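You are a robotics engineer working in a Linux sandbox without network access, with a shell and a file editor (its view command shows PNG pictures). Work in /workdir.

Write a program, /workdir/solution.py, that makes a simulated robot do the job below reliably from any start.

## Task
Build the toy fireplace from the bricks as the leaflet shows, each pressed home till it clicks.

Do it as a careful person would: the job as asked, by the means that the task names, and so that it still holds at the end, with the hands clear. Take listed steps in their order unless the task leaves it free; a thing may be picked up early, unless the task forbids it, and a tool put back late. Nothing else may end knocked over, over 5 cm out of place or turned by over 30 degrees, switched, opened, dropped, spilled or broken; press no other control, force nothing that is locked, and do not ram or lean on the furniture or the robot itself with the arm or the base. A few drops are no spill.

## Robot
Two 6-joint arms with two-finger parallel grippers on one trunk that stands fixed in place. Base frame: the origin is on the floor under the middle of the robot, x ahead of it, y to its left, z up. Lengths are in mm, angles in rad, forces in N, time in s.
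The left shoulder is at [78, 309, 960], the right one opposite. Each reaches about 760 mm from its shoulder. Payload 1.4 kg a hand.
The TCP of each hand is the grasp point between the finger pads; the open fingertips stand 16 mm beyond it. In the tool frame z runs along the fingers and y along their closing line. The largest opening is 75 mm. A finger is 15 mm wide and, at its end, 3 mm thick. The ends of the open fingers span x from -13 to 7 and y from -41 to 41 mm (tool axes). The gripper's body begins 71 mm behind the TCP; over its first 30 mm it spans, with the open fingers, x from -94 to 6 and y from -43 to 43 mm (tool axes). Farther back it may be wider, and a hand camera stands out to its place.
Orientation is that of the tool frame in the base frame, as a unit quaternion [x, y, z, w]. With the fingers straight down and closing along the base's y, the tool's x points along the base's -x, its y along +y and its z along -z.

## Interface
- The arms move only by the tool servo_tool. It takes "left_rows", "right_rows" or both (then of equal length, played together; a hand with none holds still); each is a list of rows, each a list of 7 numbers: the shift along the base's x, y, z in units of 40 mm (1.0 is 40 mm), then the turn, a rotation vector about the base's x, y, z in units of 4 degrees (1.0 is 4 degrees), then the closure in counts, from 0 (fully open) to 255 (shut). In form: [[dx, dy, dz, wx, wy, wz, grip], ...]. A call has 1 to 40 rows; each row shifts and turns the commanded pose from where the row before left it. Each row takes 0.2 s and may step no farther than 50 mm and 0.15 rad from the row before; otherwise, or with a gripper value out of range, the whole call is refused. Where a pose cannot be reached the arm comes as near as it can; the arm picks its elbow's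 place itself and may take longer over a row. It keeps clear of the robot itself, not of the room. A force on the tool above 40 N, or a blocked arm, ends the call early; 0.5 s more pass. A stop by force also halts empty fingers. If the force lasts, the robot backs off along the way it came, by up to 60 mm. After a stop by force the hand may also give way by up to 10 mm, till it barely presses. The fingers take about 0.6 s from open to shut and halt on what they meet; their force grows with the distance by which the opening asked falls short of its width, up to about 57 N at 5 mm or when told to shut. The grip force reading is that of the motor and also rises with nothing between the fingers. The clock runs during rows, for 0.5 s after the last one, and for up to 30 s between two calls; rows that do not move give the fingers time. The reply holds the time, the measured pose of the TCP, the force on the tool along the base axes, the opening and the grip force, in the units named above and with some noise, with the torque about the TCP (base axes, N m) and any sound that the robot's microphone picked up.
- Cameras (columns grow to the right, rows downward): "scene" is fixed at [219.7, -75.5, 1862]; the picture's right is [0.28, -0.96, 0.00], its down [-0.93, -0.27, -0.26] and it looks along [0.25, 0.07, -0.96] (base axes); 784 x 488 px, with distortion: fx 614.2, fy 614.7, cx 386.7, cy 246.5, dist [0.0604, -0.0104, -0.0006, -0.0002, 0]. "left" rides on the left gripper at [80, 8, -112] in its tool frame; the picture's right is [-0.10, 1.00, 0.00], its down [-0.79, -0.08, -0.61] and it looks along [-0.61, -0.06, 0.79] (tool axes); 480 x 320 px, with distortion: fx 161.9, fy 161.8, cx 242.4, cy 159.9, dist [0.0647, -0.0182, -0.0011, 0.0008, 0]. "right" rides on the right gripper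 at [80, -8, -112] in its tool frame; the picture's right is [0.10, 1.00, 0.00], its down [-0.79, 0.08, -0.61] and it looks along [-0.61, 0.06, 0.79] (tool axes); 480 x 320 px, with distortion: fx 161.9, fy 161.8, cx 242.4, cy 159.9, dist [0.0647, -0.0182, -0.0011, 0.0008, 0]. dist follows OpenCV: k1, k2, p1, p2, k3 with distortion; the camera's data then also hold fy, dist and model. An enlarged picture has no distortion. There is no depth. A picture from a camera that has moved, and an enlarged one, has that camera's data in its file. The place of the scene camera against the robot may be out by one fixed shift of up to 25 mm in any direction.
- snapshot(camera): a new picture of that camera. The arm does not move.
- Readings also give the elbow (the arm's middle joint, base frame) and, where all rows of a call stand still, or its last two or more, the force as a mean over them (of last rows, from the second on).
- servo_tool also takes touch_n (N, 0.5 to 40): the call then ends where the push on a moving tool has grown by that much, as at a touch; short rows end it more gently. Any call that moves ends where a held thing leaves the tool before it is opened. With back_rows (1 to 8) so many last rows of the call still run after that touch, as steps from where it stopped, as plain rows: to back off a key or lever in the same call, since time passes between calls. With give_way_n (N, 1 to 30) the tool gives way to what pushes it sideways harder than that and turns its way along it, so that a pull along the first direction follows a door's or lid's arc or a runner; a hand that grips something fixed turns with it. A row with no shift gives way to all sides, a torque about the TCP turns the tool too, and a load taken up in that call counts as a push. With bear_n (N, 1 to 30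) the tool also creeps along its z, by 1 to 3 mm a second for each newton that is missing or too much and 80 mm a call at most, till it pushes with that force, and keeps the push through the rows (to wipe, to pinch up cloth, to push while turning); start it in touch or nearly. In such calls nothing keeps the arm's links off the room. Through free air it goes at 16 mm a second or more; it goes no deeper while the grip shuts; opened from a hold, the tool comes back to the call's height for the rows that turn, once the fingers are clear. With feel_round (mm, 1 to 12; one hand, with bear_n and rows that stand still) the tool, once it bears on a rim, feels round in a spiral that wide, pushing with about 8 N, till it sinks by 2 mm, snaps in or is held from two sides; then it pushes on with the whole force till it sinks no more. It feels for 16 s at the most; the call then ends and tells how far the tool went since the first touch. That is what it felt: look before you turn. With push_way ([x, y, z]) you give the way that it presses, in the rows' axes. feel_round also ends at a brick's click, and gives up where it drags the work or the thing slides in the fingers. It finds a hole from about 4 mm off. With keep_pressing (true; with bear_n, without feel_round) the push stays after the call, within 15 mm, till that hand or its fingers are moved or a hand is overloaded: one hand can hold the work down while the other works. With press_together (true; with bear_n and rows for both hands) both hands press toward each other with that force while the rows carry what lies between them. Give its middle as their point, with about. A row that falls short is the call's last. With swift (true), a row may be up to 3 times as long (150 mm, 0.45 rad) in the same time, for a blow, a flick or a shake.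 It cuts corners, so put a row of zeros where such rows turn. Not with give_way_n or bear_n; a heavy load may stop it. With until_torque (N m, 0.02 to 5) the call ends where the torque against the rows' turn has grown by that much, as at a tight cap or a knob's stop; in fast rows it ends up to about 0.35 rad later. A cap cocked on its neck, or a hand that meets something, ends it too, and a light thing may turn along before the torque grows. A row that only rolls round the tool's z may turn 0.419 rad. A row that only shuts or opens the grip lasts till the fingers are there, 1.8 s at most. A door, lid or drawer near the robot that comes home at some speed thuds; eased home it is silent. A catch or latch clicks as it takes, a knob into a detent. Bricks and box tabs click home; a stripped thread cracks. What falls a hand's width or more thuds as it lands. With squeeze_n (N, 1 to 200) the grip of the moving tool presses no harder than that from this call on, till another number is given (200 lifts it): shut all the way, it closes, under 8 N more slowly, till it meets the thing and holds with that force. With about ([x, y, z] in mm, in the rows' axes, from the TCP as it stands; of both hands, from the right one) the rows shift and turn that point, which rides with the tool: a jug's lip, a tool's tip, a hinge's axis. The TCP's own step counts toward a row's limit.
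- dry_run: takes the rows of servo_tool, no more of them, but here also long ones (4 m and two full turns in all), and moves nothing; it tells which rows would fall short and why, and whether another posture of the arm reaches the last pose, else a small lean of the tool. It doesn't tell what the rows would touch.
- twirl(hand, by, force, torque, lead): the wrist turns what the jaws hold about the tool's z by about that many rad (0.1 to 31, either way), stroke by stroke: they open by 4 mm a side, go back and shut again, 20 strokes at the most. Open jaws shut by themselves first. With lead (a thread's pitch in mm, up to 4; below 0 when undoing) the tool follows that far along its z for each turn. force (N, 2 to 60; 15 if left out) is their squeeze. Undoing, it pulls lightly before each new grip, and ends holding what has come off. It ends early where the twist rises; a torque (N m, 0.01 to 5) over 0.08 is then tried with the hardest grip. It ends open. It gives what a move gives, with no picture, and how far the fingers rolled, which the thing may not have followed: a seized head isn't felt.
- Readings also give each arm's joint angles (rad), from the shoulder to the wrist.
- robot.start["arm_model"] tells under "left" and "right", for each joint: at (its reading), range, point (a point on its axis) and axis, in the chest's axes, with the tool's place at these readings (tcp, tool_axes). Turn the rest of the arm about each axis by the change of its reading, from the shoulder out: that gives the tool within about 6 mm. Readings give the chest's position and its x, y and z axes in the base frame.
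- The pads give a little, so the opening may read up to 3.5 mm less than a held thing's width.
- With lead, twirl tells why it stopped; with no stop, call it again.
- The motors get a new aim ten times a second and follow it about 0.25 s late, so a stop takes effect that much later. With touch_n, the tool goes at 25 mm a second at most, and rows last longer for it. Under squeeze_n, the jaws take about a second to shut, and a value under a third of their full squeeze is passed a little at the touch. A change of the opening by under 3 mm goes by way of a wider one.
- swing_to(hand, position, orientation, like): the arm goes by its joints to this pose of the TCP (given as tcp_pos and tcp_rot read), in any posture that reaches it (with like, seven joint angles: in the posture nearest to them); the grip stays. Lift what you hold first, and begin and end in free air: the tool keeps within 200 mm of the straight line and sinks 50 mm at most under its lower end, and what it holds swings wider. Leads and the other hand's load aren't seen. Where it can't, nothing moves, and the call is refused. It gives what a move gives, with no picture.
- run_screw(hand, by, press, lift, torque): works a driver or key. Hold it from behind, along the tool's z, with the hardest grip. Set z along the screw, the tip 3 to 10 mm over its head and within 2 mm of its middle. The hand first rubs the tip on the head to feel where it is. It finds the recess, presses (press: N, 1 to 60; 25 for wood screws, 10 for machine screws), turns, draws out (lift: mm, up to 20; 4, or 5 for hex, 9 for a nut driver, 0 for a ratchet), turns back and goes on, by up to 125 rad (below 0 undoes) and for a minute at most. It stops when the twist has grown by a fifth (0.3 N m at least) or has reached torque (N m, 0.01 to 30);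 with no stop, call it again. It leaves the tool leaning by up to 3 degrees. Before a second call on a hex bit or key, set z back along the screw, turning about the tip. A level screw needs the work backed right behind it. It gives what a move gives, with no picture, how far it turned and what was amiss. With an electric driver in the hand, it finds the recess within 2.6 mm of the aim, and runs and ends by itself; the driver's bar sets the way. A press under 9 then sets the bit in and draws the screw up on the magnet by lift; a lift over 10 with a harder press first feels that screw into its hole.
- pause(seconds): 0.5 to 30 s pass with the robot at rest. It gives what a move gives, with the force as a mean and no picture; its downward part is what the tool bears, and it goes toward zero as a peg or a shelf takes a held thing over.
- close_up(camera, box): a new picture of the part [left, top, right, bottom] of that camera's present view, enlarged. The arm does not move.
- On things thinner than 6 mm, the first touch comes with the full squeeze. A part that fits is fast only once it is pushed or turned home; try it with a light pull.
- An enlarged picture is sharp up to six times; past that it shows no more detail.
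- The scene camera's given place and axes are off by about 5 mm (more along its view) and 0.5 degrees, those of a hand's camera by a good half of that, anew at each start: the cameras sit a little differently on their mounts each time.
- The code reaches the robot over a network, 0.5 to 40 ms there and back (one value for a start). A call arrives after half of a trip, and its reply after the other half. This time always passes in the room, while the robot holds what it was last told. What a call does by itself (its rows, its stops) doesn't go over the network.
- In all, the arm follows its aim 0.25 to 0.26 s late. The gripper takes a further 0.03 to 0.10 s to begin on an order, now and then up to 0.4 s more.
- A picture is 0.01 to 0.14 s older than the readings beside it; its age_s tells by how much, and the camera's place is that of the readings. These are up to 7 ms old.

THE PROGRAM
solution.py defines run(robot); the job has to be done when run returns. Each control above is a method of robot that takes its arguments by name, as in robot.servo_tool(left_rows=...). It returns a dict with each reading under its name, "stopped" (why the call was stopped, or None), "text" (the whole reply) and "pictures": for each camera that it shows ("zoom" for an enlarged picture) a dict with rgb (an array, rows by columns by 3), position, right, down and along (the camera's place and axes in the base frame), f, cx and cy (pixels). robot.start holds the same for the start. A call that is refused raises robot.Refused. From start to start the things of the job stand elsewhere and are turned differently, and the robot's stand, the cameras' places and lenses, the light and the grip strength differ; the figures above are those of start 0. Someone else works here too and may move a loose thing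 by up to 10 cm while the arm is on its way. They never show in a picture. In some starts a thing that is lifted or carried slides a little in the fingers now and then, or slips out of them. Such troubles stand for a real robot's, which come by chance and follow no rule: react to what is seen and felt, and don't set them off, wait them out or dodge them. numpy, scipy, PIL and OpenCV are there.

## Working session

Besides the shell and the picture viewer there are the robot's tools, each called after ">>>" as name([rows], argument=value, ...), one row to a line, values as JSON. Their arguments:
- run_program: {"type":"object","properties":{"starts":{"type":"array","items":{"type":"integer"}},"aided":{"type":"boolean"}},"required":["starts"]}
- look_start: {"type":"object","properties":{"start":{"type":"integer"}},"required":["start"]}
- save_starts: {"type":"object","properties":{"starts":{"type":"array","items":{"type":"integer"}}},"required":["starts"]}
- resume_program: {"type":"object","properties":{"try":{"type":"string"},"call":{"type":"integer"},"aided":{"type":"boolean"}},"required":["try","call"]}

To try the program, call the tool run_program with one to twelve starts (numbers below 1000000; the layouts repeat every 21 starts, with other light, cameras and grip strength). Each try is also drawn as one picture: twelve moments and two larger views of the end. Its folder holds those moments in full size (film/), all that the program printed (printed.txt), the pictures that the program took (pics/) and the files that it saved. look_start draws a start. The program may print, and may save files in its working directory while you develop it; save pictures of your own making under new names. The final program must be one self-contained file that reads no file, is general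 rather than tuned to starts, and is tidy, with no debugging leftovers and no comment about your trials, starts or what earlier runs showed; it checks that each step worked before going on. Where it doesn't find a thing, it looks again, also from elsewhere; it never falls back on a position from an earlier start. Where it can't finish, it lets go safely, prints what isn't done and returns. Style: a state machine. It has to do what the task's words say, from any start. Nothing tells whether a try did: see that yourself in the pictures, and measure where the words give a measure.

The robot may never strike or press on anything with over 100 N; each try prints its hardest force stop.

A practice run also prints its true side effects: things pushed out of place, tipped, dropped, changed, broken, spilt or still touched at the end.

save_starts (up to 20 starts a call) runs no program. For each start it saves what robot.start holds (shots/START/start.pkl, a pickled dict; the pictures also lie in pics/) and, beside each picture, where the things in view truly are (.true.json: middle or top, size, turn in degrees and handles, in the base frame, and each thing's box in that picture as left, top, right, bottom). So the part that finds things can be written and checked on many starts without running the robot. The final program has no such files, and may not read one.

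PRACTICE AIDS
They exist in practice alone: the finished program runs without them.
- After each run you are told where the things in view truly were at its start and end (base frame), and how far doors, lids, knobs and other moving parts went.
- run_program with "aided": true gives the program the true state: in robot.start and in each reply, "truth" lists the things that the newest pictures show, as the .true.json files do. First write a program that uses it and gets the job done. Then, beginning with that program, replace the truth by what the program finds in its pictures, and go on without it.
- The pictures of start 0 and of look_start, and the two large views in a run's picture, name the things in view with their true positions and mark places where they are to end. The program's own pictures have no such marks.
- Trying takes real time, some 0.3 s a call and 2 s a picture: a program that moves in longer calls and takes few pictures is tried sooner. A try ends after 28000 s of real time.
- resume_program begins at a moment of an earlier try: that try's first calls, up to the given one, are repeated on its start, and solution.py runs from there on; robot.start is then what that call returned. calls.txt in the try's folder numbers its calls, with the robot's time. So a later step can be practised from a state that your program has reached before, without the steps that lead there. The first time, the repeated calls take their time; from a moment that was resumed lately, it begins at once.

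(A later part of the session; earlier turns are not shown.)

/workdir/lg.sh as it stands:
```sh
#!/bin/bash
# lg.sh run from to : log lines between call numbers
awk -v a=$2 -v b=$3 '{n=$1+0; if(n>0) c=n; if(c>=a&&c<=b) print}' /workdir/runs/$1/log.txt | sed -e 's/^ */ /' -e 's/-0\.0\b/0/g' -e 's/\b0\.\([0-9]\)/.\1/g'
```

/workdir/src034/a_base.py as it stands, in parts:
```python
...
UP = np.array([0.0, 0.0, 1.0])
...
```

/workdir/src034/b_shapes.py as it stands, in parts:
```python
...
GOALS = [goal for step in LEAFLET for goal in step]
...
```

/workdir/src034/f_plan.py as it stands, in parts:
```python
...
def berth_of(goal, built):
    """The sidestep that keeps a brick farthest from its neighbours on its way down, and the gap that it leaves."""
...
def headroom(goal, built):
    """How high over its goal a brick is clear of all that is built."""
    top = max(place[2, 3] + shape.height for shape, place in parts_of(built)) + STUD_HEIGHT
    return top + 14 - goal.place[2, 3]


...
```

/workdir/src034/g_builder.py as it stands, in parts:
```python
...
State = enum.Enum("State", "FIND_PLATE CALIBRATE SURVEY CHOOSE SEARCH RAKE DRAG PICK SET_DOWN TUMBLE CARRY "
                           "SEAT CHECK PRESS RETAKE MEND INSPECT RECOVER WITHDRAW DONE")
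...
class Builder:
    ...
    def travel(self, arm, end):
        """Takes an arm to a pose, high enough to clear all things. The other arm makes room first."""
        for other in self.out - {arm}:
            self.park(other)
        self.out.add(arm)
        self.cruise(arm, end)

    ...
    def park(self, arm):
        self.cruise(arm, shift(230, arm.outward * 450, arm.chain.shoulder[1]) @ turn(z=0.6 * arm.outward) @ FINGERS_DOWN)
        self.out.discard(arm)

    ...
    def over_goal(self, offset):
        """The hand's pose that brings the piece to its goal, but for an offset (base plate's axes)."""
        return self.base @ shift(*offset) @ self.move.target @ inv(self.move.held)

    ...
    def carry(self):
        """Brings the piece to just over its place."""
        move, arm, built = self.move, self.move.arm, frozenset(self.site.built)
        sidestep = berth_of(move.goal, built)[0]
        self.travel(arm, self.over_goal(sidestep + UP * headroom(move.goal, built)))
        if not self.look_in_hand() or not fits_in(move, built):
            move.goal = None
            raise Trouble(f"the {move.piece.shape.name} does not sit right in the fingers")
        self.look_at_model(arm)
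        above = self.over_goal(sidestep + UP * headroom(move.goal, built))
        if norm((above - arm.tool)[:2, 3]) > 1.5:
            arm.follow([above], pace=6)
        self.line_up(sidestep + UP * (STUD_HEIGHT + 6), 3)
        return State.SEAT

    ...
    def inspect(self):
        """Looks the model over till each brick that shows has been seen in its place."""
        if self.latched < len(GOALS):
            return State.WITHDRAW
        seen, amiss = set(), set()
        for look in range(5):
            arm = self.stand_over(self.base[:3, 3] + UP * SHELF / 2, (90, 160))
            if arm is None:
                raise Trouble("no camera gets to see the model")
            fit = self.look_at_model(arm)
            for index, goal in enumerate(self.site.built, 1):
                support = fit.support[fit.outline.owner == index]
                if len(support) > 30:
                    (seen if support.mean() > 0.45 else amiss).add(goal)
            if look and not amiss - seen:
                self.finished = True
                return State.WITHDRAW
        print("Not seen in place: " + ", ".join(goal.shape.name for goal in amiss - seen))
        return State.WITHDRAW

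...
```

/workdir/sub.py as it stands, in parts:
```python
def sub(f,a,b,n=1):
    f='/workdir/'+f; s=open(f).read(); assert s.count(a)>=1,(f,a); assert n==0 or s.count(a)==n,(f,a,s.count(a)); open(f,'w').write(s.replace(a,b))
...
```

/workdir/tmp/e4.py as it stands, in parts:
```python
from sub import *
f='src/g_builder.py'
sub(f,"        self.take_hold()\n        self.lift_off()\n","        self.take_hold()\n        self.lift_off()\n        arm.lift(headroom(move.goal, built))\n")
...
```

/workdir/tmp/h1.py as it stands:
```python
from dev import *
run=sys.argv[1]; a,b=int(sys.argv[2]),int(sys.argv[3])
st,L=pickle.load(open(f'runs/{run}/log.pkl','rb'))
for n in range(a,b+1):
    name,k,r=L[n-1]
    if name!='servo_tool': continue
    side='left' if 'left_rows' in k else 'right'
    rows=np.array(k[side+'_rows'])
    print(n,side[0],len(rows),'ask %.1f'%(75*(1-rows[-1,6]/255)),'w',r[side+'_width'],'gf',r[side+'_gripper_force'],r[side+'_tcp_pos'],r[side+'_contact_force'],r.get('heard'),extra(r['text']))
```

View /workdir/runs/034_start50/film.png

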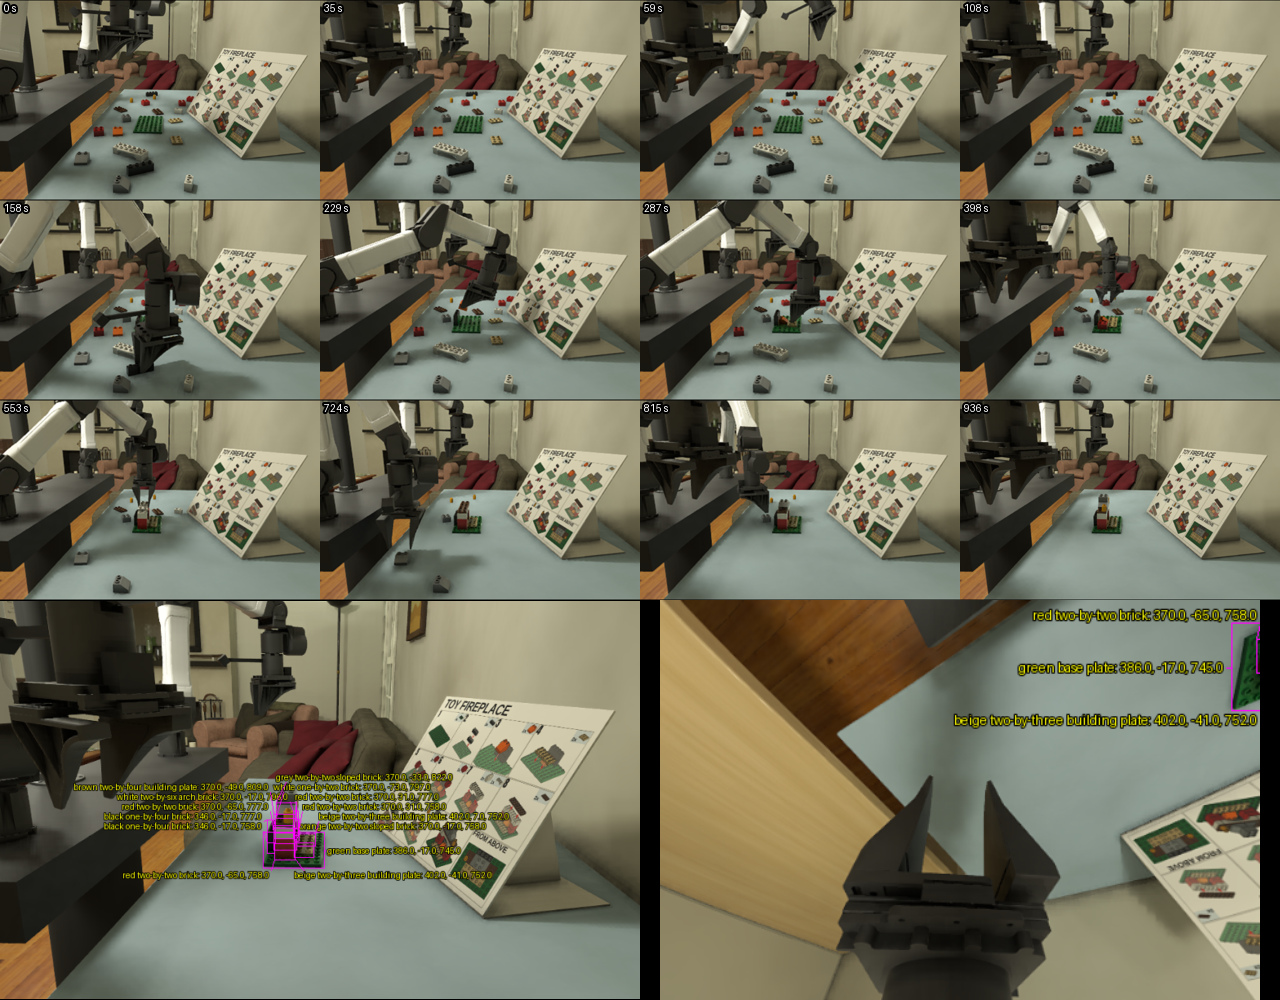

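```bash
cd /workdir && ./lg.sh 034_start48 460 492 | cut -c1-150; ./py tmp/h1.py 034_start48 464 496 | cut -c1-150;  ./py tmp/h1.py 034_start48 560 572 | cut -c1-150; ./lg.sh 034_start48 561 572 | cut -c1-150
```

```text
 461 gauge [.82 .81] [2.85 .07 6.71] [.3 -.3 .2] F 0 [469.3 -188.2 741.7] -92.1 H [.1 .3 -.8 -.7 -.2 -.5]
 463 gauge [.83 .83] [.93 .55 7.16] [.2 .1 .2] F -0 [469.4 -188.3 741.7] -92.1 H [.1 .3 -.8 -.9 -.1 -.6]
 465 gauge [.83 .85] [.11 .14 3.16] [-.2 .2 -.1] F 2 [468.7 -189.0 741.4] -92.1 H [.0 .1 -.7 -.8 -.1 -.5]
 play 466 right ['heard: click, pop, click']
 466 push 12 ['click']
 469 SEAT -> CHECK
 470 gauge [.84 .82 .83] [.39 .10 .86] [-.3 1.1 .4] F -2 [469.5 -188.7 741.8] -92.1
 470 CHECK -> CHOOSE
 470 CHOOSE -> PICK
 ===== 12 brown 2x4 plate right spin 0 tilt 0 [.0 .0 3.0] [355 132 156] GOAL
 472 sight [.84] [7.0 2.4 30.7 -.1 -.3 0] z 2.1
 474 sight [.83] [.4 -.3 13.5 -.2 -.3 -.1] z 2.3
 476 sight [.82] [-.2 -.2 .8 -.2 -.3 -.1] z 2.1
 play 477 right ['heard: pop']
 478 PICK -> CARRY
 480 hand [.84] [.4 .1 .4 .3 -.6 0] w 30.7
 481 model [.82] [469.8 -192.5 741.3] -92.3
 484 gauge [.82 .84] [1.00 .83 11.76] [.2 0 .1] F -0 [469.6 -191.9 741.3] -92.3 H [.4 .1 .5 .3 -.6 -.1]
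 484 CARRY -> SEAT
 486 gauge [.81 .84] [1.03 -1.03 6.10] [-.3 -.1 -.2] F 0 [469.6 -191.1 741.4] -92.2 H [.4 .1 .5 .4 -.7 -.1]
 488 gauge [.82 .82] [.30 .05 6.34] [-.1 .1 -.2] F 0 [469.5 -191.0 741.3] -92.2 H [.5 .1 .4 .4 -.7 -.1]
 490 gauge [.81 .82] [1.15 .08 3.73] [.0 -.3 -.2] F 2 [468.4 -190.7 740.7] -92.0 H [.5 .1 .4 .4 -.7 -.1]
 491 nudge [-.32 -.02 .00] .3
 492 gauge [.81 .84] [.09 .05 3.05] [-.2 .1 .0] F 3 [468.2 -190.4 740.8] -91.8 H [.4 .1 .5 .4 -.7 -.1]
464 r 7 ask 0.0 w 30.3 gf 51.7 [494.8, -250.6, 815.5] [-3.0, -0.2, 2.0] None []
466 r 13 ask 0.0 w 30.3 gf 51.6 [494.7, -251.1, 812.3] [-3.7, 0.0, 3.5] click, pop, click ['heard: click, pop, click']
467 r 3 ask 0.0 w 30.3 gf 52.1 [495.5, -250.6, 813.0] [-3.7, 0.1, 0.1] None []
468 r 3 ask 40.6 w 40.6 gf 0.0 [494.3, -250.6, 811.4] [2.6, -0.2, -0.6] None []
469 r 8 ask 40.6 w 40.6 gf 0.1 [493.9, -250.1, 857.3] [0.2, -0.3, -2.3] None []
471 r 16 ask 49.6 w 49.5 gf 0.1 [355.0, 144.2, 793.4] [-5.8, -11.0, 0.5] None []
473 r 7 ask 49.6 w 49.5 gf 0.1 [362.1, 144.3, 776.7] [-3.8, -5.9, 0.0] None []
475 r 6 ask 49.6 w 49.5 gf 0.1 [362.4, 144.1, 763.6] [-0.3, 0.2, 1.1] None []
477 r 3 ask 0.0 w 30.7 gf 52.1 [363.3, 144.1, 763.0] [-2.6, -4.6, 0.1] pop ['heard: pop']
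478 r 6 ask 0.0 w 30.7 gf 51.5 [361.3, 140.1, 792.5] [3.8, 6.3, 0.3] None []
479 r 39 ask 0.0 w 30.7 gf 52.3 [499.0, -149.6, 842.5] [-2.5, -0.2, -0.6] None []
482 r 4 ask 0.0 w 30.7 gf 52.0 [499.2, -155.0, 842.3] [7.6, 1.8, -0.4] None []
483 r 5 ask 0.0 w 30.7 gf 52.0 [500.0, -155.0, 835.4] [-3.6, -0.1, -0.5] None []
485 r 5 ask 0.0 w 30.7 gf 52.0 [498.2, -154.3, 829.9] [3.3, 0.2, 0.0] None []
487 r 3 ask 0.0 w 30.7 gf 52.2 [499.2, -153.6, 830.4] [2.8, 0.2, 0.0] None []
489 r 7 ask 0.0 w 30.7 gf 51.8 [498.1, -153.3, 826.8] [-2.5, -2.1, 2.4] None []
491 r 13 ask 0.0 w 30.7 gf 52.2 [497.9, -152.3, 826.0] [-0.9, -1.0, 2.6] None []
493 r 13 ask 0.0 w 30.7 gf 52.4 [497.9, -152.9, 822.5] [-0.5, -0.9, 3.6] click ['heard: click']
495 r 25 ask 0.0 w 30.7 gf 52.5 [497.9, -153.4, 822.3] [-6.5, -0.4, 1.9] None []
560 r 5 ask 13.0 w 12.5 gf 0.1 [497.3, -149.6, 849.4] [4.4, 1.9, 0.2] None []
562 r 7 ask 13.0 w 12.5 gf 0.0 [494.8, -239.8, 870.7] [2.7, 0.9, -0.9] None []
564 r 11 ask 13.0 w 12.5 gf 0.0 [495.0, -240.8, 833.9] [-5.9, -1.7, -0.2] None []
566 r 5 ask 13.0 w 12.5 gf 0.1 [494.8, -241.1, 829.0] [0.1, 0.2, 1.2] None []
568 r 3 ask 13.0 w 12.5 gf 0.1 [494.9, -240.8, 827.9] [0.0, -0.1, 0.6] None []
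569 r 7 ask 13.0 w 12.5 gf 0.2 [493.7, -240.3, 825.0] [1.3, 0.1, 3.1] click ['heard: click']
571 r 3 ask 13.0 w 12.5 gf 0.1 [494.3, -240.7, 825.2] [2.7, 1.4, 3.7] None []
572 r 7 ask 13.0 w 12.5 gf 0.0 [493.3, -242.0, 866.0] [0.5, 0.7, -1.1] None []
 561 gauge [.85 .85 .86] [-.23 .00 -.54] [.4 .1 .2] F 0 [469.3 -190.1 741.9] -92.0
 561 CHECK -> CHOOSE
 561 CHOOSE -> MEND
 561 MEND -> PRESS
 563 gauge [.80 .44 .86] [.28 .07 1.21] [-.3 1.2 -.1] F -1 [469.4 -190.9 741.2] -92.0
 565 gauge [.81 .84 .87] [.50 .09 1.32] [-.4 .3 0] F -0 [468.9 -190.6 741.2] -92.0
 567 gauge [.81 .88 .91] [.44 .10 1.32] [-.4 .2 .0] F 1 [469.0 -190.8 740.9] -92.0
 570 gauge [.81 .92 .93] [.48 .04 1.10] [0 -.1 0] F 3 [468.8 -190.3 740.8] -92.0
 572 PRESS -> CHECK
```

```bash
cd /workdir && cat > tmp/e1.py <<'E'
from sub import *
g='src/g_builder.py'
sub(g,'''        sidestep = berth_of(move.goal, built)[0]
        self.travel(arm, self.over_goal(sidestep + UP * headroom(move.goal, built)))
''','''        sidestep = berth_of(move.goal, built)[0]
        self.travel(arm, self.over_goal(sidestep + UP * headroom(move.goal, built)))
        self.latched_before = self.latched
''')
sub(g,'''        """Looks the model over till each brick that shows has been seen in its place."""
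''','''        """Looks the model over till each brick that shows has been seen in its place; all must hold once the hands are away."""
''')
sub(g,'''            if look and not amiss - seen:
                self.finished = True
                return State.WITHDRAW
''','''            if look and not amiss - seen:
                self.park(arm)
                self.finished = self.latched >= len(GOALS)
                return State.WITHDRAW if self.finished else State.CHOOSE
''')
E
./py tmp/e1.py; sed -n 1,94p src/a_base.py; sed -n 322,350p src/c_vision.py; cat src/e_table.py; awk 'length>120{print FILENAME":"FNR": "length}' src/*.py | wc -l; python3 -m pyflakes --version; python3 -m pycodestyle --version
```

```text
"""Builds the toy fireplace of the leaflet on the green base plate."""
import collections
import copy
import enum
import functools
import itertools
import re

import cv2
import numpy as np
from scipy.sparse.csgraph import connected_components
from scipy.spatial import ConvexHull, cKDTree
from scipy.spatial.transform import Rotation

# ---------------------------------------------------------------- poses (4 x 4, mm)

UP = np.array([0.0, 0.0, 1.0])
COMPASS = np.array([(1.0, 0, 0), (-1, 0, 0), (0, 1, 0), (0, -1, 0)])
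DEG = np.pi / 180


def pose(place=(0, 0, 0), axes=np.eye(3)):
    T = np.eye(4)
    T[:3, :3], T[:3, 3] = axes, place
    return T


def shift(x=0.0, y=0.0, z=0.0):
    return pose((x, y, z))


def turn(x=0.0, y=0.0, z=0.0):
    return pose(axes=cv2.Rodrigues(np.array([x, y, z], float))[0])


def inv(T):
    return pose(-T[:3, :3].T @ T[:3, 3], T[:3, :3].T)


def carry(T, points):
    return np.asarray(points, float) @ T[:3, :3].T + T[:3, 3]


def from_twist(v):
    return shift(*v[:3]) @ turn(*v[3:])


def to_twist(T):
    return np.r_[T[:3, 3], Rotation.from_matrix(T[:3, :3]).as_rotvec()]


def between(a, b, t):
    spin = to_twist(b @ inv(a))[3:]
    return pose(a[:3, 3] + (b - a)[:3, 3] * t, (turn(*(spin * t)) @ a)[:3, :3])


def yaw_of(T):
    return np.arctan2(T[1, 0] - T[0, 1], T[0, 0] + T[1, 1])


def lean_of(T):
    return np.arccos(np.clip(T[2, 2], -1, 1))


def wrap(angle, period=2 * np.pi):
    return (angle + period / 2) % period - period / 2


def levelled(T, z=None):
    return shift(T[0, 3], T[1, 3], T[2, 3] if z is None else z) @ turn(z=yaw_of(T))


def nearest_twin(T, like, period):
    """Of the poses that a brick's symmetry makes look alike, the one nearest to the given one."""
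    return T @ turn(z=period * round(yaw_of(inv(T) @ like) / period))


def norm(v):
    return np.linalg.norm(v, axis=-1)


def unit(v):
    return v / np.maximum(norm(v), 1e-9)[..., None]


def dot(a, b):
    return (a * b).sum(-1)


def lowest(T, points):
    """The height of the lowest of the points, for one pose or several."""
    return (T[..., 2, :3] @ points.T).min(-1) + T[..., 2, 3]


    for polar in np.arange(7.5, 180, 15) * DEG:
        count = max(1, round(shape.period * np.sin(polar) / (15 * DEG)))
        for k in range(count):
            yield turn(y=polar) @ turn(z=(k + 0.5) * shape.period / count) @ shift(*-shape.middle)


def find_any_way_up(picture, shape, place, screens):
    """Fits a brick that lies near the place (camera frame), however it is turned."""
    right = unit(np.cross(place, (0, 1, 0)))
    frame = pose(place, np.c_[right, np.cross(right, unit(place)), -unit(place)])
    size, finds = norm(shape.corners - shape.middle).max(), []
    pixel = 0.12 * size ** 0.6
    coarse, fine = (picture.shrunk(min(1, place[2] / picture.f / mm)) for mm in (pixel, 0.42))
    turns = np.linspace(0, 2 * np.pi, int(1.2 * size / pixel), endpoint=False)
    for view in views_of(shape):
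        outline = trace(coarse, alone(shape), frame @ view)
        edges = np.c_[carry(view, outline.points), outline.tangents @ view[:3, :3].T][::len(outline) // 110 + 1]
        ranked = Outline(coarse, edges).rank(frame, 6 + size / 3, 1.5 * pixel, turns, count=2) if len(edges) else []
        finds += [(score * len(outline) ** 0.4, T @ view) for score, T in ranked]
    starts = [T for _, T in sorted(finds, key=lambda find: -find[0])[:60]] or [frame]
    fits = [fit_parts(fine, alone(shape), T, screens, 0, LOOSE, (6, 5, 4, 4)) for T in starts]
    for _ in range(2):
        middle = best_of(fits).T @ shift(z=shape.height / 2)
        flips = [middle @ turn(*axis * k * 90 * DEG) @ shift(z=-shape.height / 2) for axis in np.eye(3) for k in range(4)]
        fits += [fit_parts(fine, alone(shape), T, screens, 3, LOOSE, (6, 5, 4, 4)) for T in flips]
    return best_of(fits)

# ---------------------------------------------------------------- the table and what lies on it

def tint(rgb):
    """A colour without its brightness."""
    logs = np.log(np.asarray(rgb, float) + 8)
    return logs - logs.mean(-1, keepdims=True)


def disc(radius):
    return cv2.getStructuringElement(cv2.MORPH_ELLIPSE, (2 * int(round(radius)) + 1,) * 2)


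def silhouette(picture, solids, grow=0):
    """The pixels that the solids (camera frame) cover."""
    mask = np.zeros(picture.rgb.shape[:2], np.uint8)
    for solid in solids:
        if solid.corners[:, 2].max() > 20:
            pixels = np.clip(picture.project(solid.corners), -30000, 30000)
            cv2.fillConvexPoly(mask, cv2.convexHull(pixels.round().astype(np.int32)), 1)
    return cv2.dilate(mask, disc(grow))


def colour_round(picture, T):
    """The table's colour round the base plate, which has the pose T in the camera's frame."""
    outer, inner = (silhouette(picture, [Solid(carry(T, BASE.corners * scale))]) for scale in (1.5, 1.15))
    return np.median(picture.rgb[outer > inner], 0)


def bare_table(picture, colour):
    """The pixels of the large smooth regions that have the table's tint."""
    logs = np.log(cv2.GaussianBlur(picture.soft, (0, 0), 0.9))
    steep = np.sqrt(sum(cv2.Sobel(logs, cv2.CV_32F, *way) ** 2 for way in ((1, 0), (0, 1))).mean(2)) / 8
    off = norm(tint(cv2.GaussianBlur(picture.rgb, (0, 0), 1.5)) - tint(colour))
    smooth = cv2.morphologyEx(((steep < 0.028) & (off < 0.14)).astype(np.uint8), cv2.MORPH_OPEN, disc(2))
    count, labels, stats, _ = cv2.connectedComponentsWithStats(smooth, connectivity=4)
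    large = [k for k in range(1, count) if stats[k, cv2.CC_STAT_AREA] > 3000 and np.median(off[labels == k]) < 0.07]
    return cv2.dilate(np.isin(labels, large).astype(np.uint8), disc(1))


def bare_and_colour(picture, colour):
    """The pixels of the bare table, and its colour in this picture."""
    bare = bare_table(picture, colour) > 0
    return bare, np.median(picture.rgb[bare], 0) if bare.any() else colour


def unlikeness(rgb, table, shape):
    """How far colours are from a brick's, going by the table's colour; under 1 they may be the brick's."""
    brightness = np.log((rgb.mean(-1) + 8) / (table.mean() + 8))
    off = np.hypot(norm(tint(rgb) - tint(table) - shape.colour[:3]), 0.4 * (brightness - shape.colour[3]))
    return off / (0.15 + 0.2 * norm(shape.colour))


def coloured_like(shape, picture, colour):
    bare, table = bare_and_colour(picture, colour)
    return ((unlikeness(picture.soft - 20, table, shape) < 1) & ~bare).astype(np.uint8)


class Piece:
    """A loose brick and its pose. It is fallen unless it stands upright on the table."""

    def __init__(self, shape, place, fallen=False):
        self.shape, self.place, self.fallen, self.failures = shape, place, fallen, 0

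    @property
    def middle(self):
        return carry(self.place, self.shape.middle)


class Table:
    """A map of where the table's top was seen."""

    CELL, SIZE = 2.5, (480, 880)

    def __init__(self, level):
        self.level = level
        self.frame = shift(0, -self.CELL * self.SIZE[1] / 2, level) @ np.diag([self.CELL, self.CELL, 1, 1])
        self.top = self.bare = np.zeros(self.SIZE[::-1], np.uint8)
        self.fence, self.inset = np.zeros((0, 3)), np.zeros(self.top.shape)

    def places(self, mask):
        return carry(self.frame, np.c_[columns, rows, 0 * rows])

    def flat(self, picture, camera, mask):
        """A mask of the picture, laid on the map."""
        H = picture.lens @ (inv(camera) @ self.frame)[:3][:, [0, 1, 3]]
        ahead = H[2, 0] * np.arange(self.SIZE[0]) + H[2, 1] * np.arange(self.SIZE[1])[:, None] + H[2, 2] > 0
        return cv2.warpPerspective(mask, H, self.SIZE, flags=cv2.WARP_INVERSE_MAP | cv2.INTER_NEAREST) * ahead

    def add(self, pictures, camera, screens, colour, known):
        """Enters pictures from one place. Gives the middle and radius of each small patch that is not explained."""
        bare, hidden, viewed = (np.zeros_like(self.top) for _ in range(3))
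        solids = screens + [shape.hull.moved(inv(camera) @ place) for shape, place in known]
        for picture in pictures:
            hand = silhouette(picture, screens, 4)
            bare |= self.flat(picture, camera, bare_table(picture, colour) & ~hand)
            hidden |= self.flat(picture, camera, silhouette(picture, solids, 4))
            viewed |= self.flat(picture, camera, 1 - hand)
        self.top, self.bare = self.top | bare, cv2.erode(bare, disc(2))
        patches = cv2.morphologyEx(bare, cv2.MORPH_CLOSE, disc(40 / self.CELL)) & viewed & ~bare & ~hidden
        count, labels = cv2.connectedComponents(cv2.morphologyEx(patches, cv2.MORPH_OPEN, disc(2)))
        found = [self.places(labels == k) for k in range(1, count)]
        return [(p.mean(0), norm(p - p.mean(0)).max()) for p in found if len(p) * self.CELL ** 2 > 200]

    def suspects(self, shape, pictures, camera, screens, colour):
        """Where the pictures show something of a brick's colour on the table, beside the screens; the likeliest first."""
        like = np.any([self.flat(picture, camera, coloured_like(shape, picture, colour) & ~silhouette(picture, screens, 3))
                       for picture in pictures], 0)
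        like = cv2.morphologyEx(like.astype(np.float32), cv2.MORPH_OPEN, disc(1))
        like *= cv2.dilate((self.inset > 0).astype(np.uint8), disc(30 / self.CELL))
        near, wide = (cv2.GaussianBlur(like, (0, 0), share * shape.radius / self.CELL) for share in (0.5, 1.3))
        peaks = (near >= cv2.dilate(near, disc(shape.radius / self.CELL))) & (near > 0.15)
        return self.places(peaks)[np.argsort((1.5 * wide - near)[peaks])]

    def lacks(self, piece, camera):
        """Whether the last pictures showed bare table where they should have shown the piece."""
        rays = carry(piece.place, piece.shape.skin) - camera[:3, 3]
        return self.bare[self.cells(camera[:3, 3] + rays * (self.level - camera[2, 3]) / rays[:, 2:])].mean() > 0.8

    def outline(self, base):
        """Finds the table's edges. All but the near one count as a fence: the leaflet or a wall may stand there."""
        corners = carry(np.linalg.inv(self.frame) @ base, BASE.corners * 1.3)[:, :2].astype(np.int32)
        cv2.fillConvexPoly(self.top, cv2.convexHull(corners), 1)
        top = cv2.morphologyEx(self.top, cv2.MORPH_CLOSE, disc(40 / self.CELL))
        labels = cv2.connectedComponents(top)[1]
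        top = (labels == labels[tuple(corners.mean(0).astype(int)[::-1])]).astype(np.uint8)
        self.inset = cv2.distanceTransform(top, cv2.DIST_L2, 5) * self.CELL
        soft = cv2.GaussianBlur(top.astype(np.float32), (0, 0), 8)
        rim = top > cv2.erode(top, disc(1))
        outward = -unit(np.stack(np.gradient(soft)[::-1] + (0 * soft,), -1)[rim])
        far = np.flatnonzero(outward[:, 0] > -0.5)[::3]
        self.fence = np.vstack([self.places(rim)[far] + height * (UP + 0.2 * outward[far] * (1, 0, 0))
                                for height in (5, 25, 50, 80, 110, 140, 170, 200, 230)])

    def cells(self, points):
        cells = carry(np.linalg.inv(self.frame), points)[..., :2].round().astype(int)
        cells = np.clip(cells, 0, np.array(self.SIZE) - 1)
        return cells[..., 1], cells[..., 0]


def find_studs(picture, T, span, screens):
    """The tops of the upright studs round the pose T (camera frame), in groups that lie on one grid."""
    outline = Outline(picture, np.vstack([ring_samples(0 * UP, r, 16) for r in (STUD_BORE, STUD_RADIUS)]))
    finds = outline.search(T, span, max(norm(T[:3, 3]) / picture.f, span / 110), count=60)
    finds = [outline.refine(find, (2, 2), (2, 2, 1e-3, 1e-4, 1e-4, 1e-4)) for find in finds]
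    hidden, studs = silhouette(picture, screens), []
    for support, stud in sorted(((outline.support(find).mean(), find[:3, 3]) for find in finds), key=lambda s: -s[0]):
        pixel = picture.project(stud)
        if (support > 0.62 and picture.shows(pixel) and not hidden[int(pixel[1]), int(pixel[0])]
                and all(norm(stud - other) > 10 for other in studs)):
            studs.append(stud)
    studs = np.reshape(studs, (-1, 3))
    count, labels = connected_components(np.abs(norm(studs[:, None] - studs) - PITCH) < 1.6)
    return [studs[labels == k] for k in range(count)]


def poses_on(shape, studs):
    """The upright poses of a shape that account for most of the studs (their tops), and for most of its own."""
    nearest = studs[np.abs(norm(studs - studs[0]) - PITCH).argmin()] - studs[0]
    own, found = shape.studs + UP * STUD_HEIGHT, []
    for yaw, first in itertools.product(np.arange(0, shape.period - 0.1, np.pi / 2), own):
        T = shift(*studs[0]) @ turn(z=np.arctan2(nearest[1], nearest[0]) + yaw) @ shift(*-first)
        mine, seen = np.nonzero(norm(carry(T, own)[:, None] - studs) < 5)
        if len(mine) >= max(0.6 * len(own), 0.65 * len(studs)):
            a, b = own[mine] - own[mine].mean(0), studs[seen] - studs[seen].mean(0)
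            spin = turn(z=np.arctan2(np.cross(a, b)[:, 2].sum(), dot(a, b).sum()))
            found.append((len(mine), shift(*studs[seen].mean(0)) @ spin @ shift(*-own[mine].mean(0))))
    return [T for count, T in found if count == max(count for count, _ in found)]


def identify(picture, camera, screens, colour, place, span):
    """The bricks that stand upright on the table within the span of the place."""
    table, view, found = bare_and_colour(picture, colour)[1], inv(camera), []
    for studs in find_studs(picture, view @ shift(*place + UP * 17), span, screens):
        rims = studs[:, None] + ring_samples(0 * UP, (STUD_BORE + STUD_RADIUS) / 2, 12)[:, :3] @ view[:3, :3].T
        columns, rows = np.clip(picture.project(rims.reshape(-1, 3)).round(), 0, picture.size - 1).astype(int).T
        rgb, options = np.median(picture.rgb[rows, columns], 0), []
        for shape in KINDS:
            unlike = unlikeness(rgb, table, shape)
            tops = on_level(picture, camera, picture.project(studs), place[2] + shape.height + STUD_HEIGHT)
            for T in poses_on(shape, tops) if unlike < 1 else ():
                fit = fit_parts(picture, alone(shape), view @ T, screens, 0, (4, 4, 4, 0.01, 0.01, 0.1), (4, 4))
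                if fit.quality > 0.59:
                    options.append(((fit.support - 0.5).sum() * (1 - 0.4 * unlike), shape, fit))
        if options:
            _, shape, fit = max(options, key=lambda option: option[0])
            surround = carry(fit.T, shape.hull.corners + 7 * unit(shape.hull.corners * (1, 1, 0)))
            if (picture.shows(picture.project(surround)).all()
                    and len(fit.outline) > 0.9 * len(trace(picture, alone(shape), fit.T))
                    and np.abs(carry(camera @ fit.T, shape.corners) - place)[:, :2].max() < span):
                found.append(Piece(shape, levelled(camera @ fit.T, place[2])))
    return found


def recognise(picture, camera, screens, colour, kinds, place, level):
    """The brick of one of the kinds that lies at the place, whichever way up, after how plain it is; else None."""
    fits = {kind: find_any_way_up(picture, kind, carry(inv(camera), place), screens) for kind in kinds}
    shape, fit = max(fits.items(), key=lambda item: (item[1].support - 0.6).sum())
    T = camera @ fit.T
    ray, height = (T - camera)[:3, 3], lowest(T, shape.hull.corners) - level
    if fit.quality < 0.75 or len(fit.outline) < 0.7 * len(trace(picture, alone(shape), fit.T)) or height < -7:
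        return None
    inside = picture.rgb[silhouette(picture, [solid.moved(fit.T) for solid in shape.solids]) > 0]
    if np.mean(unlikeness(inside, bare_and_colour(picture, colour)[1], shape) < 1) < 0.25:
        return None
    if height < 5.5:
        T = pose(-ray * height / ray[2]) @ T
    upright = height < 5.5 and lean_of(T) < 6 * DEG
    return fit.quality, Piece(shape, levelled(T, level)) if upright else Piece(shape, T, fallen=True)
14
python3.13: No module named pyflakes
python3.13: No module named pycodestyle
```

```bash
cd /workdir && ls runs | head -12; ls runs/001*/pics | head -20; ls pics tmp | grep -i -E "leaf|step" | head; awk 'length>120{print FILENAME":"FNR": "$0}' src/*.py
```

```text
002_start1
003_start0
004_start12
005_start13
005_start4
006_start0
006_start6
007_start4
008_start4
009_start8
010_start25
010_start8
src/c_vision.py:25:         return Picture(dict(rgb=rgb, f=self.f * scale, cx=cx, cy=cy, right=right, down=down, along=along, position=position))
src/c_vision.py:146:         edges += [line_samples(foot, foot + UP * STUD_HEIGHT) for side in sides for foot in shape.studs + side * STUD_RADIUS]
src/c_vision.py:345:         flips = [middle @ turn(*axis * k * 90 * DEG) @ shift(z=-shape.height / 2) for axis in np.eye(3) for k in range(4)]
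src/d_arm.py:116:         return self.chain.room(tools @ (self.eye @ inv(self.mount @ from_twist(self.errors[16:]))), self.errors[6:12], 9)
src/e_table.py:107:         """Where the pictures show something of a brick's colour on the table, beside the screens; the likeliest first."""
src/e_table.py:108:         like = np.any([self.flat(picture, camera, coloured_like(shape, picture, colour) & ~silhouette(picture, screens, 3))
src/f_plan.py:393:         cramped += np.abs(norm(spots[:, :2] - move.arm.chain.foot) - 420) / 200 + 40 / self.table.inset[self.table.cells(spots)]
src/f_plan.py:401:         """The move that leaves a fallen brick nearest to upright, or else at a handier place; None if it cannot be held."""
src/f_plan.py:412:                 cost = strain(arm, np.array([tool, backed_off(tool, HOVER)]), 0).sum() + grasp.cost + 3 * abs(tool[2, 1])
src/f_plan.py:441:         swept = Solid(np.vstack([carry(place, piece.shape.corners) + rise * UP for place in way[1:] for rise in (-99, 99)]))
src/f_plan.py:501:         """The arm, and the pose of its fingertips, with which to push the piece home: on its high side if it is cocked."""
src/g_builder.py:88:         self.cruise(arm, shift(230, arm.outward * 450, arm.chain.shoulder[1]) @ turn(z=0.6 * arm.outward) @ FINGERS_DOWN)
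src/g_builder.py:201:                  if shape is not BASE and (place[2, 3] < site.table.level + 3 or norm(shape.colour - kind.colour) < 0.8)]
src/g_builder.py:697:         """Looks the model over till each brick that shows has been seen in its place; all must hold once the hands are away."""ls: cannot access 'runs/001*/pics': No such file or directory
```

```bash
cd /workdir && cat build.sh && wc -l src/*.py && awk 'length>120{print FILENAME":"FNR": "$0}' src/*.py
```

```text
#!/bin/bash
cd /workdir
if [ -z "$1" ]; then cat src/[a-z]_*.py > solution.py; else cat src/[a-z]_*.py > solution.py; for f in "$@"; do cat exp/$f.py >> solution.py; done; fi
cat src/[a-z]_*.py > lib.py
python3 -m py_compile solution.py
   167 src/a_base.py
   152 src/b_shapes.py
   347 src/c_vision.py
   259 src/d_arm.py
   210 src/e_table.py
   555 src/f_plan.py
   763 src/g_builder.py
  2453 total
src/c_vision.py:25:         return Picture(dict(rgb=rgb, f=self.f * scale, cx=cx, cy=cy, right=right, down=down, along=along, position=position))
src/c_vision.py:146:         edges += [line_samples(foot, foot + UP * STUD_HEIGHT) for side in sides for foot in shape.studs + side * STUD_RADIUS]
src/c_vision.py:345:         flips = [middle @ turn(*axis * k * 90 * DEG) @ shift(z=-shape.height / 2) for axis in np.eye(3) for k in range(4)]
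src/d_arm.py:116:         return self.chain.room(tools @ (self.eye @ inv(self.mount @ from_twist(self.errors[16:]))), self.errors[6:12], 9)
src/e_table.py:107:         """Where the pictures show something of a brick's colour on the table, beside the screens; the likeliest first."""
src/e_table.py:108:         like = np.any([self.flat(picture, camera, coloured_like(shape, picture, colour) & ~silhouette(picture, screens, 3))
src/f_plan.py:393:         cramped += np.abs(norm(spots[:, :2] - move.arm.chain.foot) - 420) / 200 + 40 / self.table.inset[self.table.cells(spots)]
src/f_plan.py:401:         """The move that leaves a fallen brick nearest to upright, or else at a handier place; None if it cannot be held."""
src/f_plan.py:412:                 cost = strain(arm, np.array([tool, backed_off(tool, HOVER)]), 0).sum() + grasp.cost + 3 * abs(tool[2, 1])
src/f_plan.py:441:         swept = Solid(np.vstack([carry(place, piece.shape.corners) + rise * UP for place in way[1:] for rise in (-99, 99)]))
src/f_plan.py:501:         """The arm, and the pose of its fingertips, with which to push the piece home: on its high side if it is cocked."""
src/g_builder.py:88:         self.cruise(arm, shift(230, arm.outward * 450, arm.chain.shoulder[1]) @ turn(z=0.6 * arm.outward) @ FINGERS_DOWN)
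src/g_builder.py:201:                  if shape is not BASE and (place[2, 3] < site.table.level + 3 or norm(shape.colour - kind.colour) < 0.8)]
src/g_builder.py:697:         """Looks the model over till each brick that shows has been seen in its place; all must hold once the hands are away."""
```

```bash
cd /workdir && cat src/a_base.py src/b_shapes.py
```

```text
"""Builds the toy fireplace of the leaflet on the green base plate."""
import collections
import copy
import enum
import functools
import itertools
import re

import cv2
import numpy as np
from scipy.sparse.csgraph import connected_components
from scipy.spatial import ConvexHull, cKDTree
from scipy.spatial.transform import Rotation

# ---------------------------------------------------------------- poses (4 x 4, mm)

UP = np.array([0.0, 0.0, 1.0])
COMPASS = np.array([(1.0, 0, 0), (-1, 0, 0), (0, 1, 0), (0, -1, 0)])
DEG = np.pi / 180


def pose(place=(0, 0, 0), axes=np.eye(3)):
    T = np.eye(4)
    T[:3, :3], T[:3, 3] = axes, place
    return T


def shift(x=0.0, y=0.0, z=0.0):
    return pose((x, y, z))


def turn(x=0.0, y=0.0, z=0.0):
    return pose(axes=cv2.Rodrigues(np.array([x, y, z], float))[0])


def inv(T):
    return pose(-T[:3, :3].T @ T[:3, 3], T[:3, :3].T)


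def carry(T, points):
    return np.asarray(points, float) @ T[:3, :3].T + T[:3, 3]


def from_twist(v):
    return shift(*v[:3]) @ turn(*v[3:])


def to_twist(T):
    return np.r_[T[:3, 3], Rotation.from_matrix(T[:3, :3]).as_rotvec()]


def between(a, b, t):
    spin = to_twist(b @ inv(a))[3:]
    return pose(a[:3, 3] + (b - a)[:3, 3] * t, (turn(*(spin * t)) @ a)[:3, :3])


def yaw_of(T):
    return np.arctan2(T[1, 0] - T[0, 1], T[0, 0] + T[1, 1])


def lean_of(T):
    return np.arccos(np.clip(T[2, 2], -1, 1))


def wrap(angle, period=2 * np.pi):
    return (angle + period / 2) % period - period / 2


def levelled(T, z=None):
    return shift(T[0, 3], T[1, 3], T[2, 3] if z is None else z) @ turn(z=yaw_of(T))


def nearest_twin(T, like, period):
    """Of the poses that a brick's symmetry makes look alike, the one nearest to the given one."""
    return T @ turn(z=period * round(yaw_of(inv(T) @ like) / period))


def norm(v):
    return np.linalg.norm(v, axis=-1)


def unit(v):
    return v / np.maximum(norm(v), 1e-9)[..., None]


def dot(a, b):
    return (a * b).sum(-1)


def lowest(T, points):
    """The height of the lowest of the points, for one pose or several."""
    return (T[..., 2, :3] @ points.T).min(-1) + T[..., 2, 3]


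def first_of(options):
    return next(filter(None, options), None)


FINGERS_DOWN = turn(y=np.pi)


# ---------------------------------------------------------------- kinematics

# The turret's inward angle at which the elbow comes to the trunk.
ELBOW_AT_TRUNK = 1.25


class Chain:
    """The six joints of one arm: a turret, three parallel hinges and a two-joint wrist."""

    def __init__(self, model, chest):
        used = [i for i, axis in enumerate(model["axis"]) if norm(np.array(axis)) > 0.5]
        self.at = np.array(model["at"])[used]
        self.limits = np.array(model["range"])[used]
        self.limits[0, 1] = min(self.limits[0, 1], ELBOW_AT_TRUNK)
        self.points = carry(chest, np.array(model["point"])[used])
        self.axes = unit(np.array(model["axis"])[used] @ chest[:3, :3].T)
        self.tool = chest @ pose(model["tcp"], Rotation.from_matrix(np.array(model["tool_axes"]).T).as_matrix())
        p, a = self.points, self.axes
        self.foot = p[0, :2]
        self.wrist = carry(inv(self.tool), p[4] + a[4] * dot(p[5] - p[4], a[4]))
        self.shoulder = np.array([norm(p[1, :2] - self.foot), p[1, 2]])
        self.upper, self.fore = norm(p[2] - p[1]), norm(p[3] - p[2])
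        self.drop = norm(np.cross(p[3] - p[4], a[4]))
        out = unit(np.r_[p[3, :2] - self.foot, 0])
        side = np.cross(UP, out)
        self.signs = np.sign(dot(a, np.array([UP, side, side, side, out, self.tool[:3, 2]])))
        self.zero = self.at - self.signs * self._angles(self.tool[None])[0][0]

    def _angles(self, T):
        wrist = T[:, :3, :3] @ self.wrist + T[:, :3, 3]
        flat = wrist[:, :2] - self.foot
        out = np.c_[unit(flat), np.zeros(len(T))]
        side = np.cross(UP, out)
        z = T[:, :3, 2]
        pitch = np.arctan2(-dot(z, out), -z[:, 2])
        fifth = out * np.cos(pitch)[:, None] - UP * np.sin(pitch)[:, None]
        r = norm(flat) + self.drop * np.sin(pitch) - self.shoulder[0]
        h = wrist[:, 2] + self.drop * np.cos(pitch) - self.shoulder[1]
        span = np.hypot(r, h)
        elbow = np.arccos(np.clip((span ** 2 - self.upper ** 2 - self.fore ** 2)
                                  / (2 * self.upper * self.fore), -1, 1))
        lift = np.arctan2(r, h) - np.arctan2(self.fore * np.sin(elbow), self.upper + self.fore * np.cos(elbow))
        roll = np.arctan2(dot(T[:, :3, 1], fifth), -dot(T[:, :3, 0], fifth))
        angles = np.c_[np.arctan2(flat[:, 1], flat[:, 0]), lift, elbow, pitch - lift - elbow,
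                       np.arcsin(np.clip(dot(z, side), -1, 1)), roll]
        return angles, self.upper + self.fore - span

    def joints(self, T):
        return self.zero + self.signs * self._angles(T[None])[0][0]

    def room(self, poses, offsets=0, reserve=2):
        """For each tool pose, the least distance of a joint from its end (rad); below 0 it is out of reach."""
        angles, slack = self._angles(np.reshape(poses, (-1, 4, 4)))
        q = self.zero + self.signs * angles - offsets
        ends = np.minimum(q - self.limits[:, 0], self.limits[:, 1] - q).min(1)
        return np.minimum(ends, (slack - reserve) / 100).reshape(np.shape(poses)[:-2])

    def forward(self, q):
        """The tool's pose, and each joint's point and axis."""
        T, points, axes = np.eye(4), [], []
        for p, a, angle in zip(self.points, self.axes, q - self.at):
            points.append(carry(T, p))
            axes.append(T[:3, :3] @ a)
            T = T @ pose(p) @ turn(*(a * angle)) @ pose(-p)
        return T @ self.tool, np.array(points), np.array(axes)


# ---------------------------------------------------------------- the bricks and the leaflet

PITCH, BRICK, PLATE = 16.0, 19.2, 6.4
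STUD_RADIUS, STUD_BORE, STUD_HEIGHT = 4.65, 2.9, 4.25
SEAM, WALL, TUBE_RADIUS = 0.2, 2.8, 6.5


def prism(profile, half_width):
    return np.array([(x, y, z) for y in (-half_width, half_width) for x, z in profile], float)


def line_samples(a, b, spacing=1.2):
    count = max(2, int(norm(b - a) / spacing))
    along = (np.arange(count)[:, None] + 0.5) / count
    return np.c_[a + along * (b - a), np.tile(unit(b - a), (count, 1))]


def ring_samples(centre, radius, count):
    a = (np.arange(count) + 0.5) * 2 * np.pi / count
    return np.c_[centre + radius * np.c_[np.cos(a), np.sin(a), 0 * a], -np.sin(a), np.cos(a), 0 * a]


class Solid:
    """A convex body."""

    def __init__(self, corners, planes=None):
        self.corners = np.asarray(corners, float)
        self.planes = np.unique(ConvexHull(corners).equations.round(6), axis=0) if planes is None else planes

    def moved(self, T):
        return Solid(carry(T, self.corners), self.planes @ inv(T))

    def gap(self, points):
        return (points @ self.planes[:, :3].T + self.planes[:, 3]).max(-1)

    def hides(self, points, margin):
        """Which of the points it hides from an eye at the origin, when grown by the margin."""
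        rate = points @ self.planes[:, :3].T
        rate[np.abs(rate) < 1e-9] = 1e-9
        t = (margin - self.planes[:, 3]) / rate
        return np.where(rate < 0, t, 0).max(1) < np.minimum(np.where(rate > 0, t, 1).min(1), 1)


class Shape:
    """A kind of brick. Its origin is the middle of its underside; x runs along it, and down a slope."""

    def __init__(self, name, colour, nx, ny, height, form="box", seam=SEAM):
        self.name, self.colour, self.height, self.form = name, np.array(colour), height, form
        self.half = a, b = np.array([nx, ny]) * PITCH / 2 - seam
        count = {"slope": 1, "round": 24}.get(form, 4 if nx == ny else 2)
        self.period = 2 * np.pi / count
        self.twins = np.array([turn(z=k * self.period) for k in range(count)])
        cells = [((i - (nx - 1) / 2) * PITCH, (j - (ny - 1) / 2) * PITCH, height)
                 for i in range(nx) for j in range(ny)]
        self.sockets = 2 * ny if form == "arch" else nx * ny
        self.studs = np.array([c for c in cells if form != "slope" or c[0] < 0])
        if form == "round":
            edges = [ring_samples((0, 0, z), a, 40) for z in (0, height)]
            self.solids = [Solid(np.vstack(edges)[::2, :3])]
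        else:
            profile = [(-a, 0), (a, 0), (a, height), (-a, height)]
            parts = [profile]
            if form == "slope":
                profile = [(-a, 0), (a, 0), (a, PLATE), (-SEAM, height), (-a, height)]
                parts = [profile]
            elif form == "arch":
                leg, crown = a - PITCH + 2 * SEAM, height - PLATE
                profile = [(leg, 0), (a, 0), (a, height), (-a, height), (-a, 0), (-leg, 0)]
                parts = [[(s * leg, 0), (s * a, 0), (s * a, height), (s * leg, height)] for s in (-1, 1)]
                parts.append([(-a, crown), (a, crown), (a, height), (-a, height)])
            self.solids = [Solid(prism(part, b)) for part in parts]
            c, n = prism(profile, b), len(profile)
            edges = [line_samples(c[i], c[i + n]) for i in range(n)]
            edges += [line_samples(c[i + k], c[(i + 1) % n + k]) for i in range(n - (form == "arch")) for k in (0, n)]
        outline = sum(map(len, edges))
        for stud in self.studs:
            top = stud + UP * STUD_HEIGHT
            edges += [ring_samples(top, STUD_RADIUS, 16), ring_samples(top, STUD_BORE, 16),
                      ring_samples(stud, STUD_RADIUS, 8)]
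        self.edges = np.vstack(edges)
        self.edges[:, 2] = np.maximum(self.edges[:, 2], seam)
        self.on_stud = np.arange(len(self.edges)) >= outline
        self.underside = self.hollow(nx, ny)
        self.corners = np.vstack([s.corners for s in self.solids])
        self.radius = norm(self.corners[:, :2]).max()
        self.middle = UP * (height + STUD_HEIGHT / 2) / 2
        self.hull = Solid(self.edges[ConvexHull(self.edges[:, :3]).vertices, :3])
        self.skin = self.edges[::2, :3]

    def hollow(self, nx, ny):
        """The edges that show from below only: the inner rim of the walls, and the tubes."""
        if self.form == "round":
            return ring_samples(0 * UP, STUD_RADIUS, 24)
        rim = np.array([(1, 1, 0), (1, -1, 0), (-1, -1, 0), (-1, 1, 0)]) * np.r_[self.half - WALL, 0]
        edges = [line_samples(rim[k - 1], rim[k]) for k in range(4)]
        for x, y in itertools.product(np.arange(1, nx) - nx / 2, np.arange(1, ny) - ny / 2):
            edges += [ring_samples((x * PITCH, y * PITCH, 0), radius, 20) for radius in (STUD_RADIUS, TUBE_RADIUS)]
        edges = np.vstack(edges)
        return edges[np.min([solid.gap(edges[:, :3]) for solid in self.solids], 0) < 0.1]


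def alone(shape):
    return [(shape, np.eye(4))]


# A colour is a tint (red, green, blue) and a brightness, as logarithms against those of the table.
GREY, IVORY = (0.07, -0.02, -0.05, -0.05), (0.1, -0.02, -0.08, 0.36)
BASE = Shape("green base plate", (-0.3, 0.6, -0.3, -0.8), 10, 6, PLATE)
BLACK = Shape("black 1x4 brick", (0.1, -0.01, -0.09, -1.1), 4, 1, BRICK, seam=0.35)
FLAME = Shape("orange sloped brick", (0.85, 0.07, -0.92, -0.15), 2, 2, BRICK, "slope")
HEARTH = Shape("beige 2x3 plate", (0.26, 0.04, -0.3, 0.09), 3, 2, PLATE)
RED = Shape("red 2x2 brick", (0.92, -0.38, -0.54, -0.48), 2, 2, BRICK)
ARCH = Shape("white arch", IVORY, 6, 2, BRICK, "arch")
WHITE = Shape("white 1x2 brick", IVORY, 2, 1, BRICK)
MANTEL = Shape("brown 2x4 plate", (0.43, -0.03, -0.4, -0.78), 4, 2, PLATE)
HOOD = Shape("grey sloped brick", GREY, 2, 2, BRICK, "slope")
CHIMNEY = Shape("grey 2x2 brick", GREY, 2, 2, BRICK)
CANDLE = Shape("yellow round brick", (0.76, 0.37, -1.13, -0.17), 1, 1, BRICK, "round", seam=0.3)


class Goal:
    """A brick's place on the base plate, by the column and the row (from the back) of its middle."""

    def __init__(self, shape, column, row, height=0.0, yaw=0):
        self.shape = shape
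        self.place = shift((column - 4.5) * PITCH, (2.5 - row) * PITCH, PLATE + height) @ turn(z=yaw * DEG)


SHELF = 3 * BRICK + PLATE
LEAFLET = (
    (Goal(BLACK, 4.5, 0),),
    (Goal(BLACK, 4.5, 0, BRICK),),
    (Goal(FLAME, 4.5, 1.5, yaw=-90),),
    (Goal(HEARTH, 3, 3.5), Goal(HEARTH, 6, 3.5)),
    (Goal(RED, 1.5, 1.5), Goal(RED, 7.5, 1.5)),
    (Goal(RED, 1.5, 1.5, BRICK), Goal(RED, 7.5, 1.5, BRICK)),
    (Goal(ARCH, 4.5, 1.5, 2 * BRICK), Goal(WHITE, 1, 1.5, 2 * BRICK, 90), Goal(WHITE, 8, 1.5, 2 * BRICK, 90)),
    (Goal(MANTEL, 2.5, 1.5, 3 * BRICK), Goal(MANTEL, 6.5, 1.5, 3 * BRICK)),
    (Goal(HOOD, 3.5, 1.5, SHELF, 180), Goal(HOOD, 5.5, 1.5, SHELF)),
    (Goal(CHIMNEY, 4.5, 1.5, SHELF + BRICK), Goal(CANDLE, 1, 2, SHELF), Goal(CANDLE, 8, 2, SHELF)),
)
GOALS = [goal for step in LEAFLET for goal in step]
KINDS = list(dict.fromkeys(goal.shape for goal in GOALS))


def parts_of(built):
    return alone(BASE) + [(goal.shape, goal.place) for goal in built]


def skin_of(parts):
    return np.vstack([np.zeros((0, 3))] + [carry(place, shape.skin) for shape, place in parts])
```

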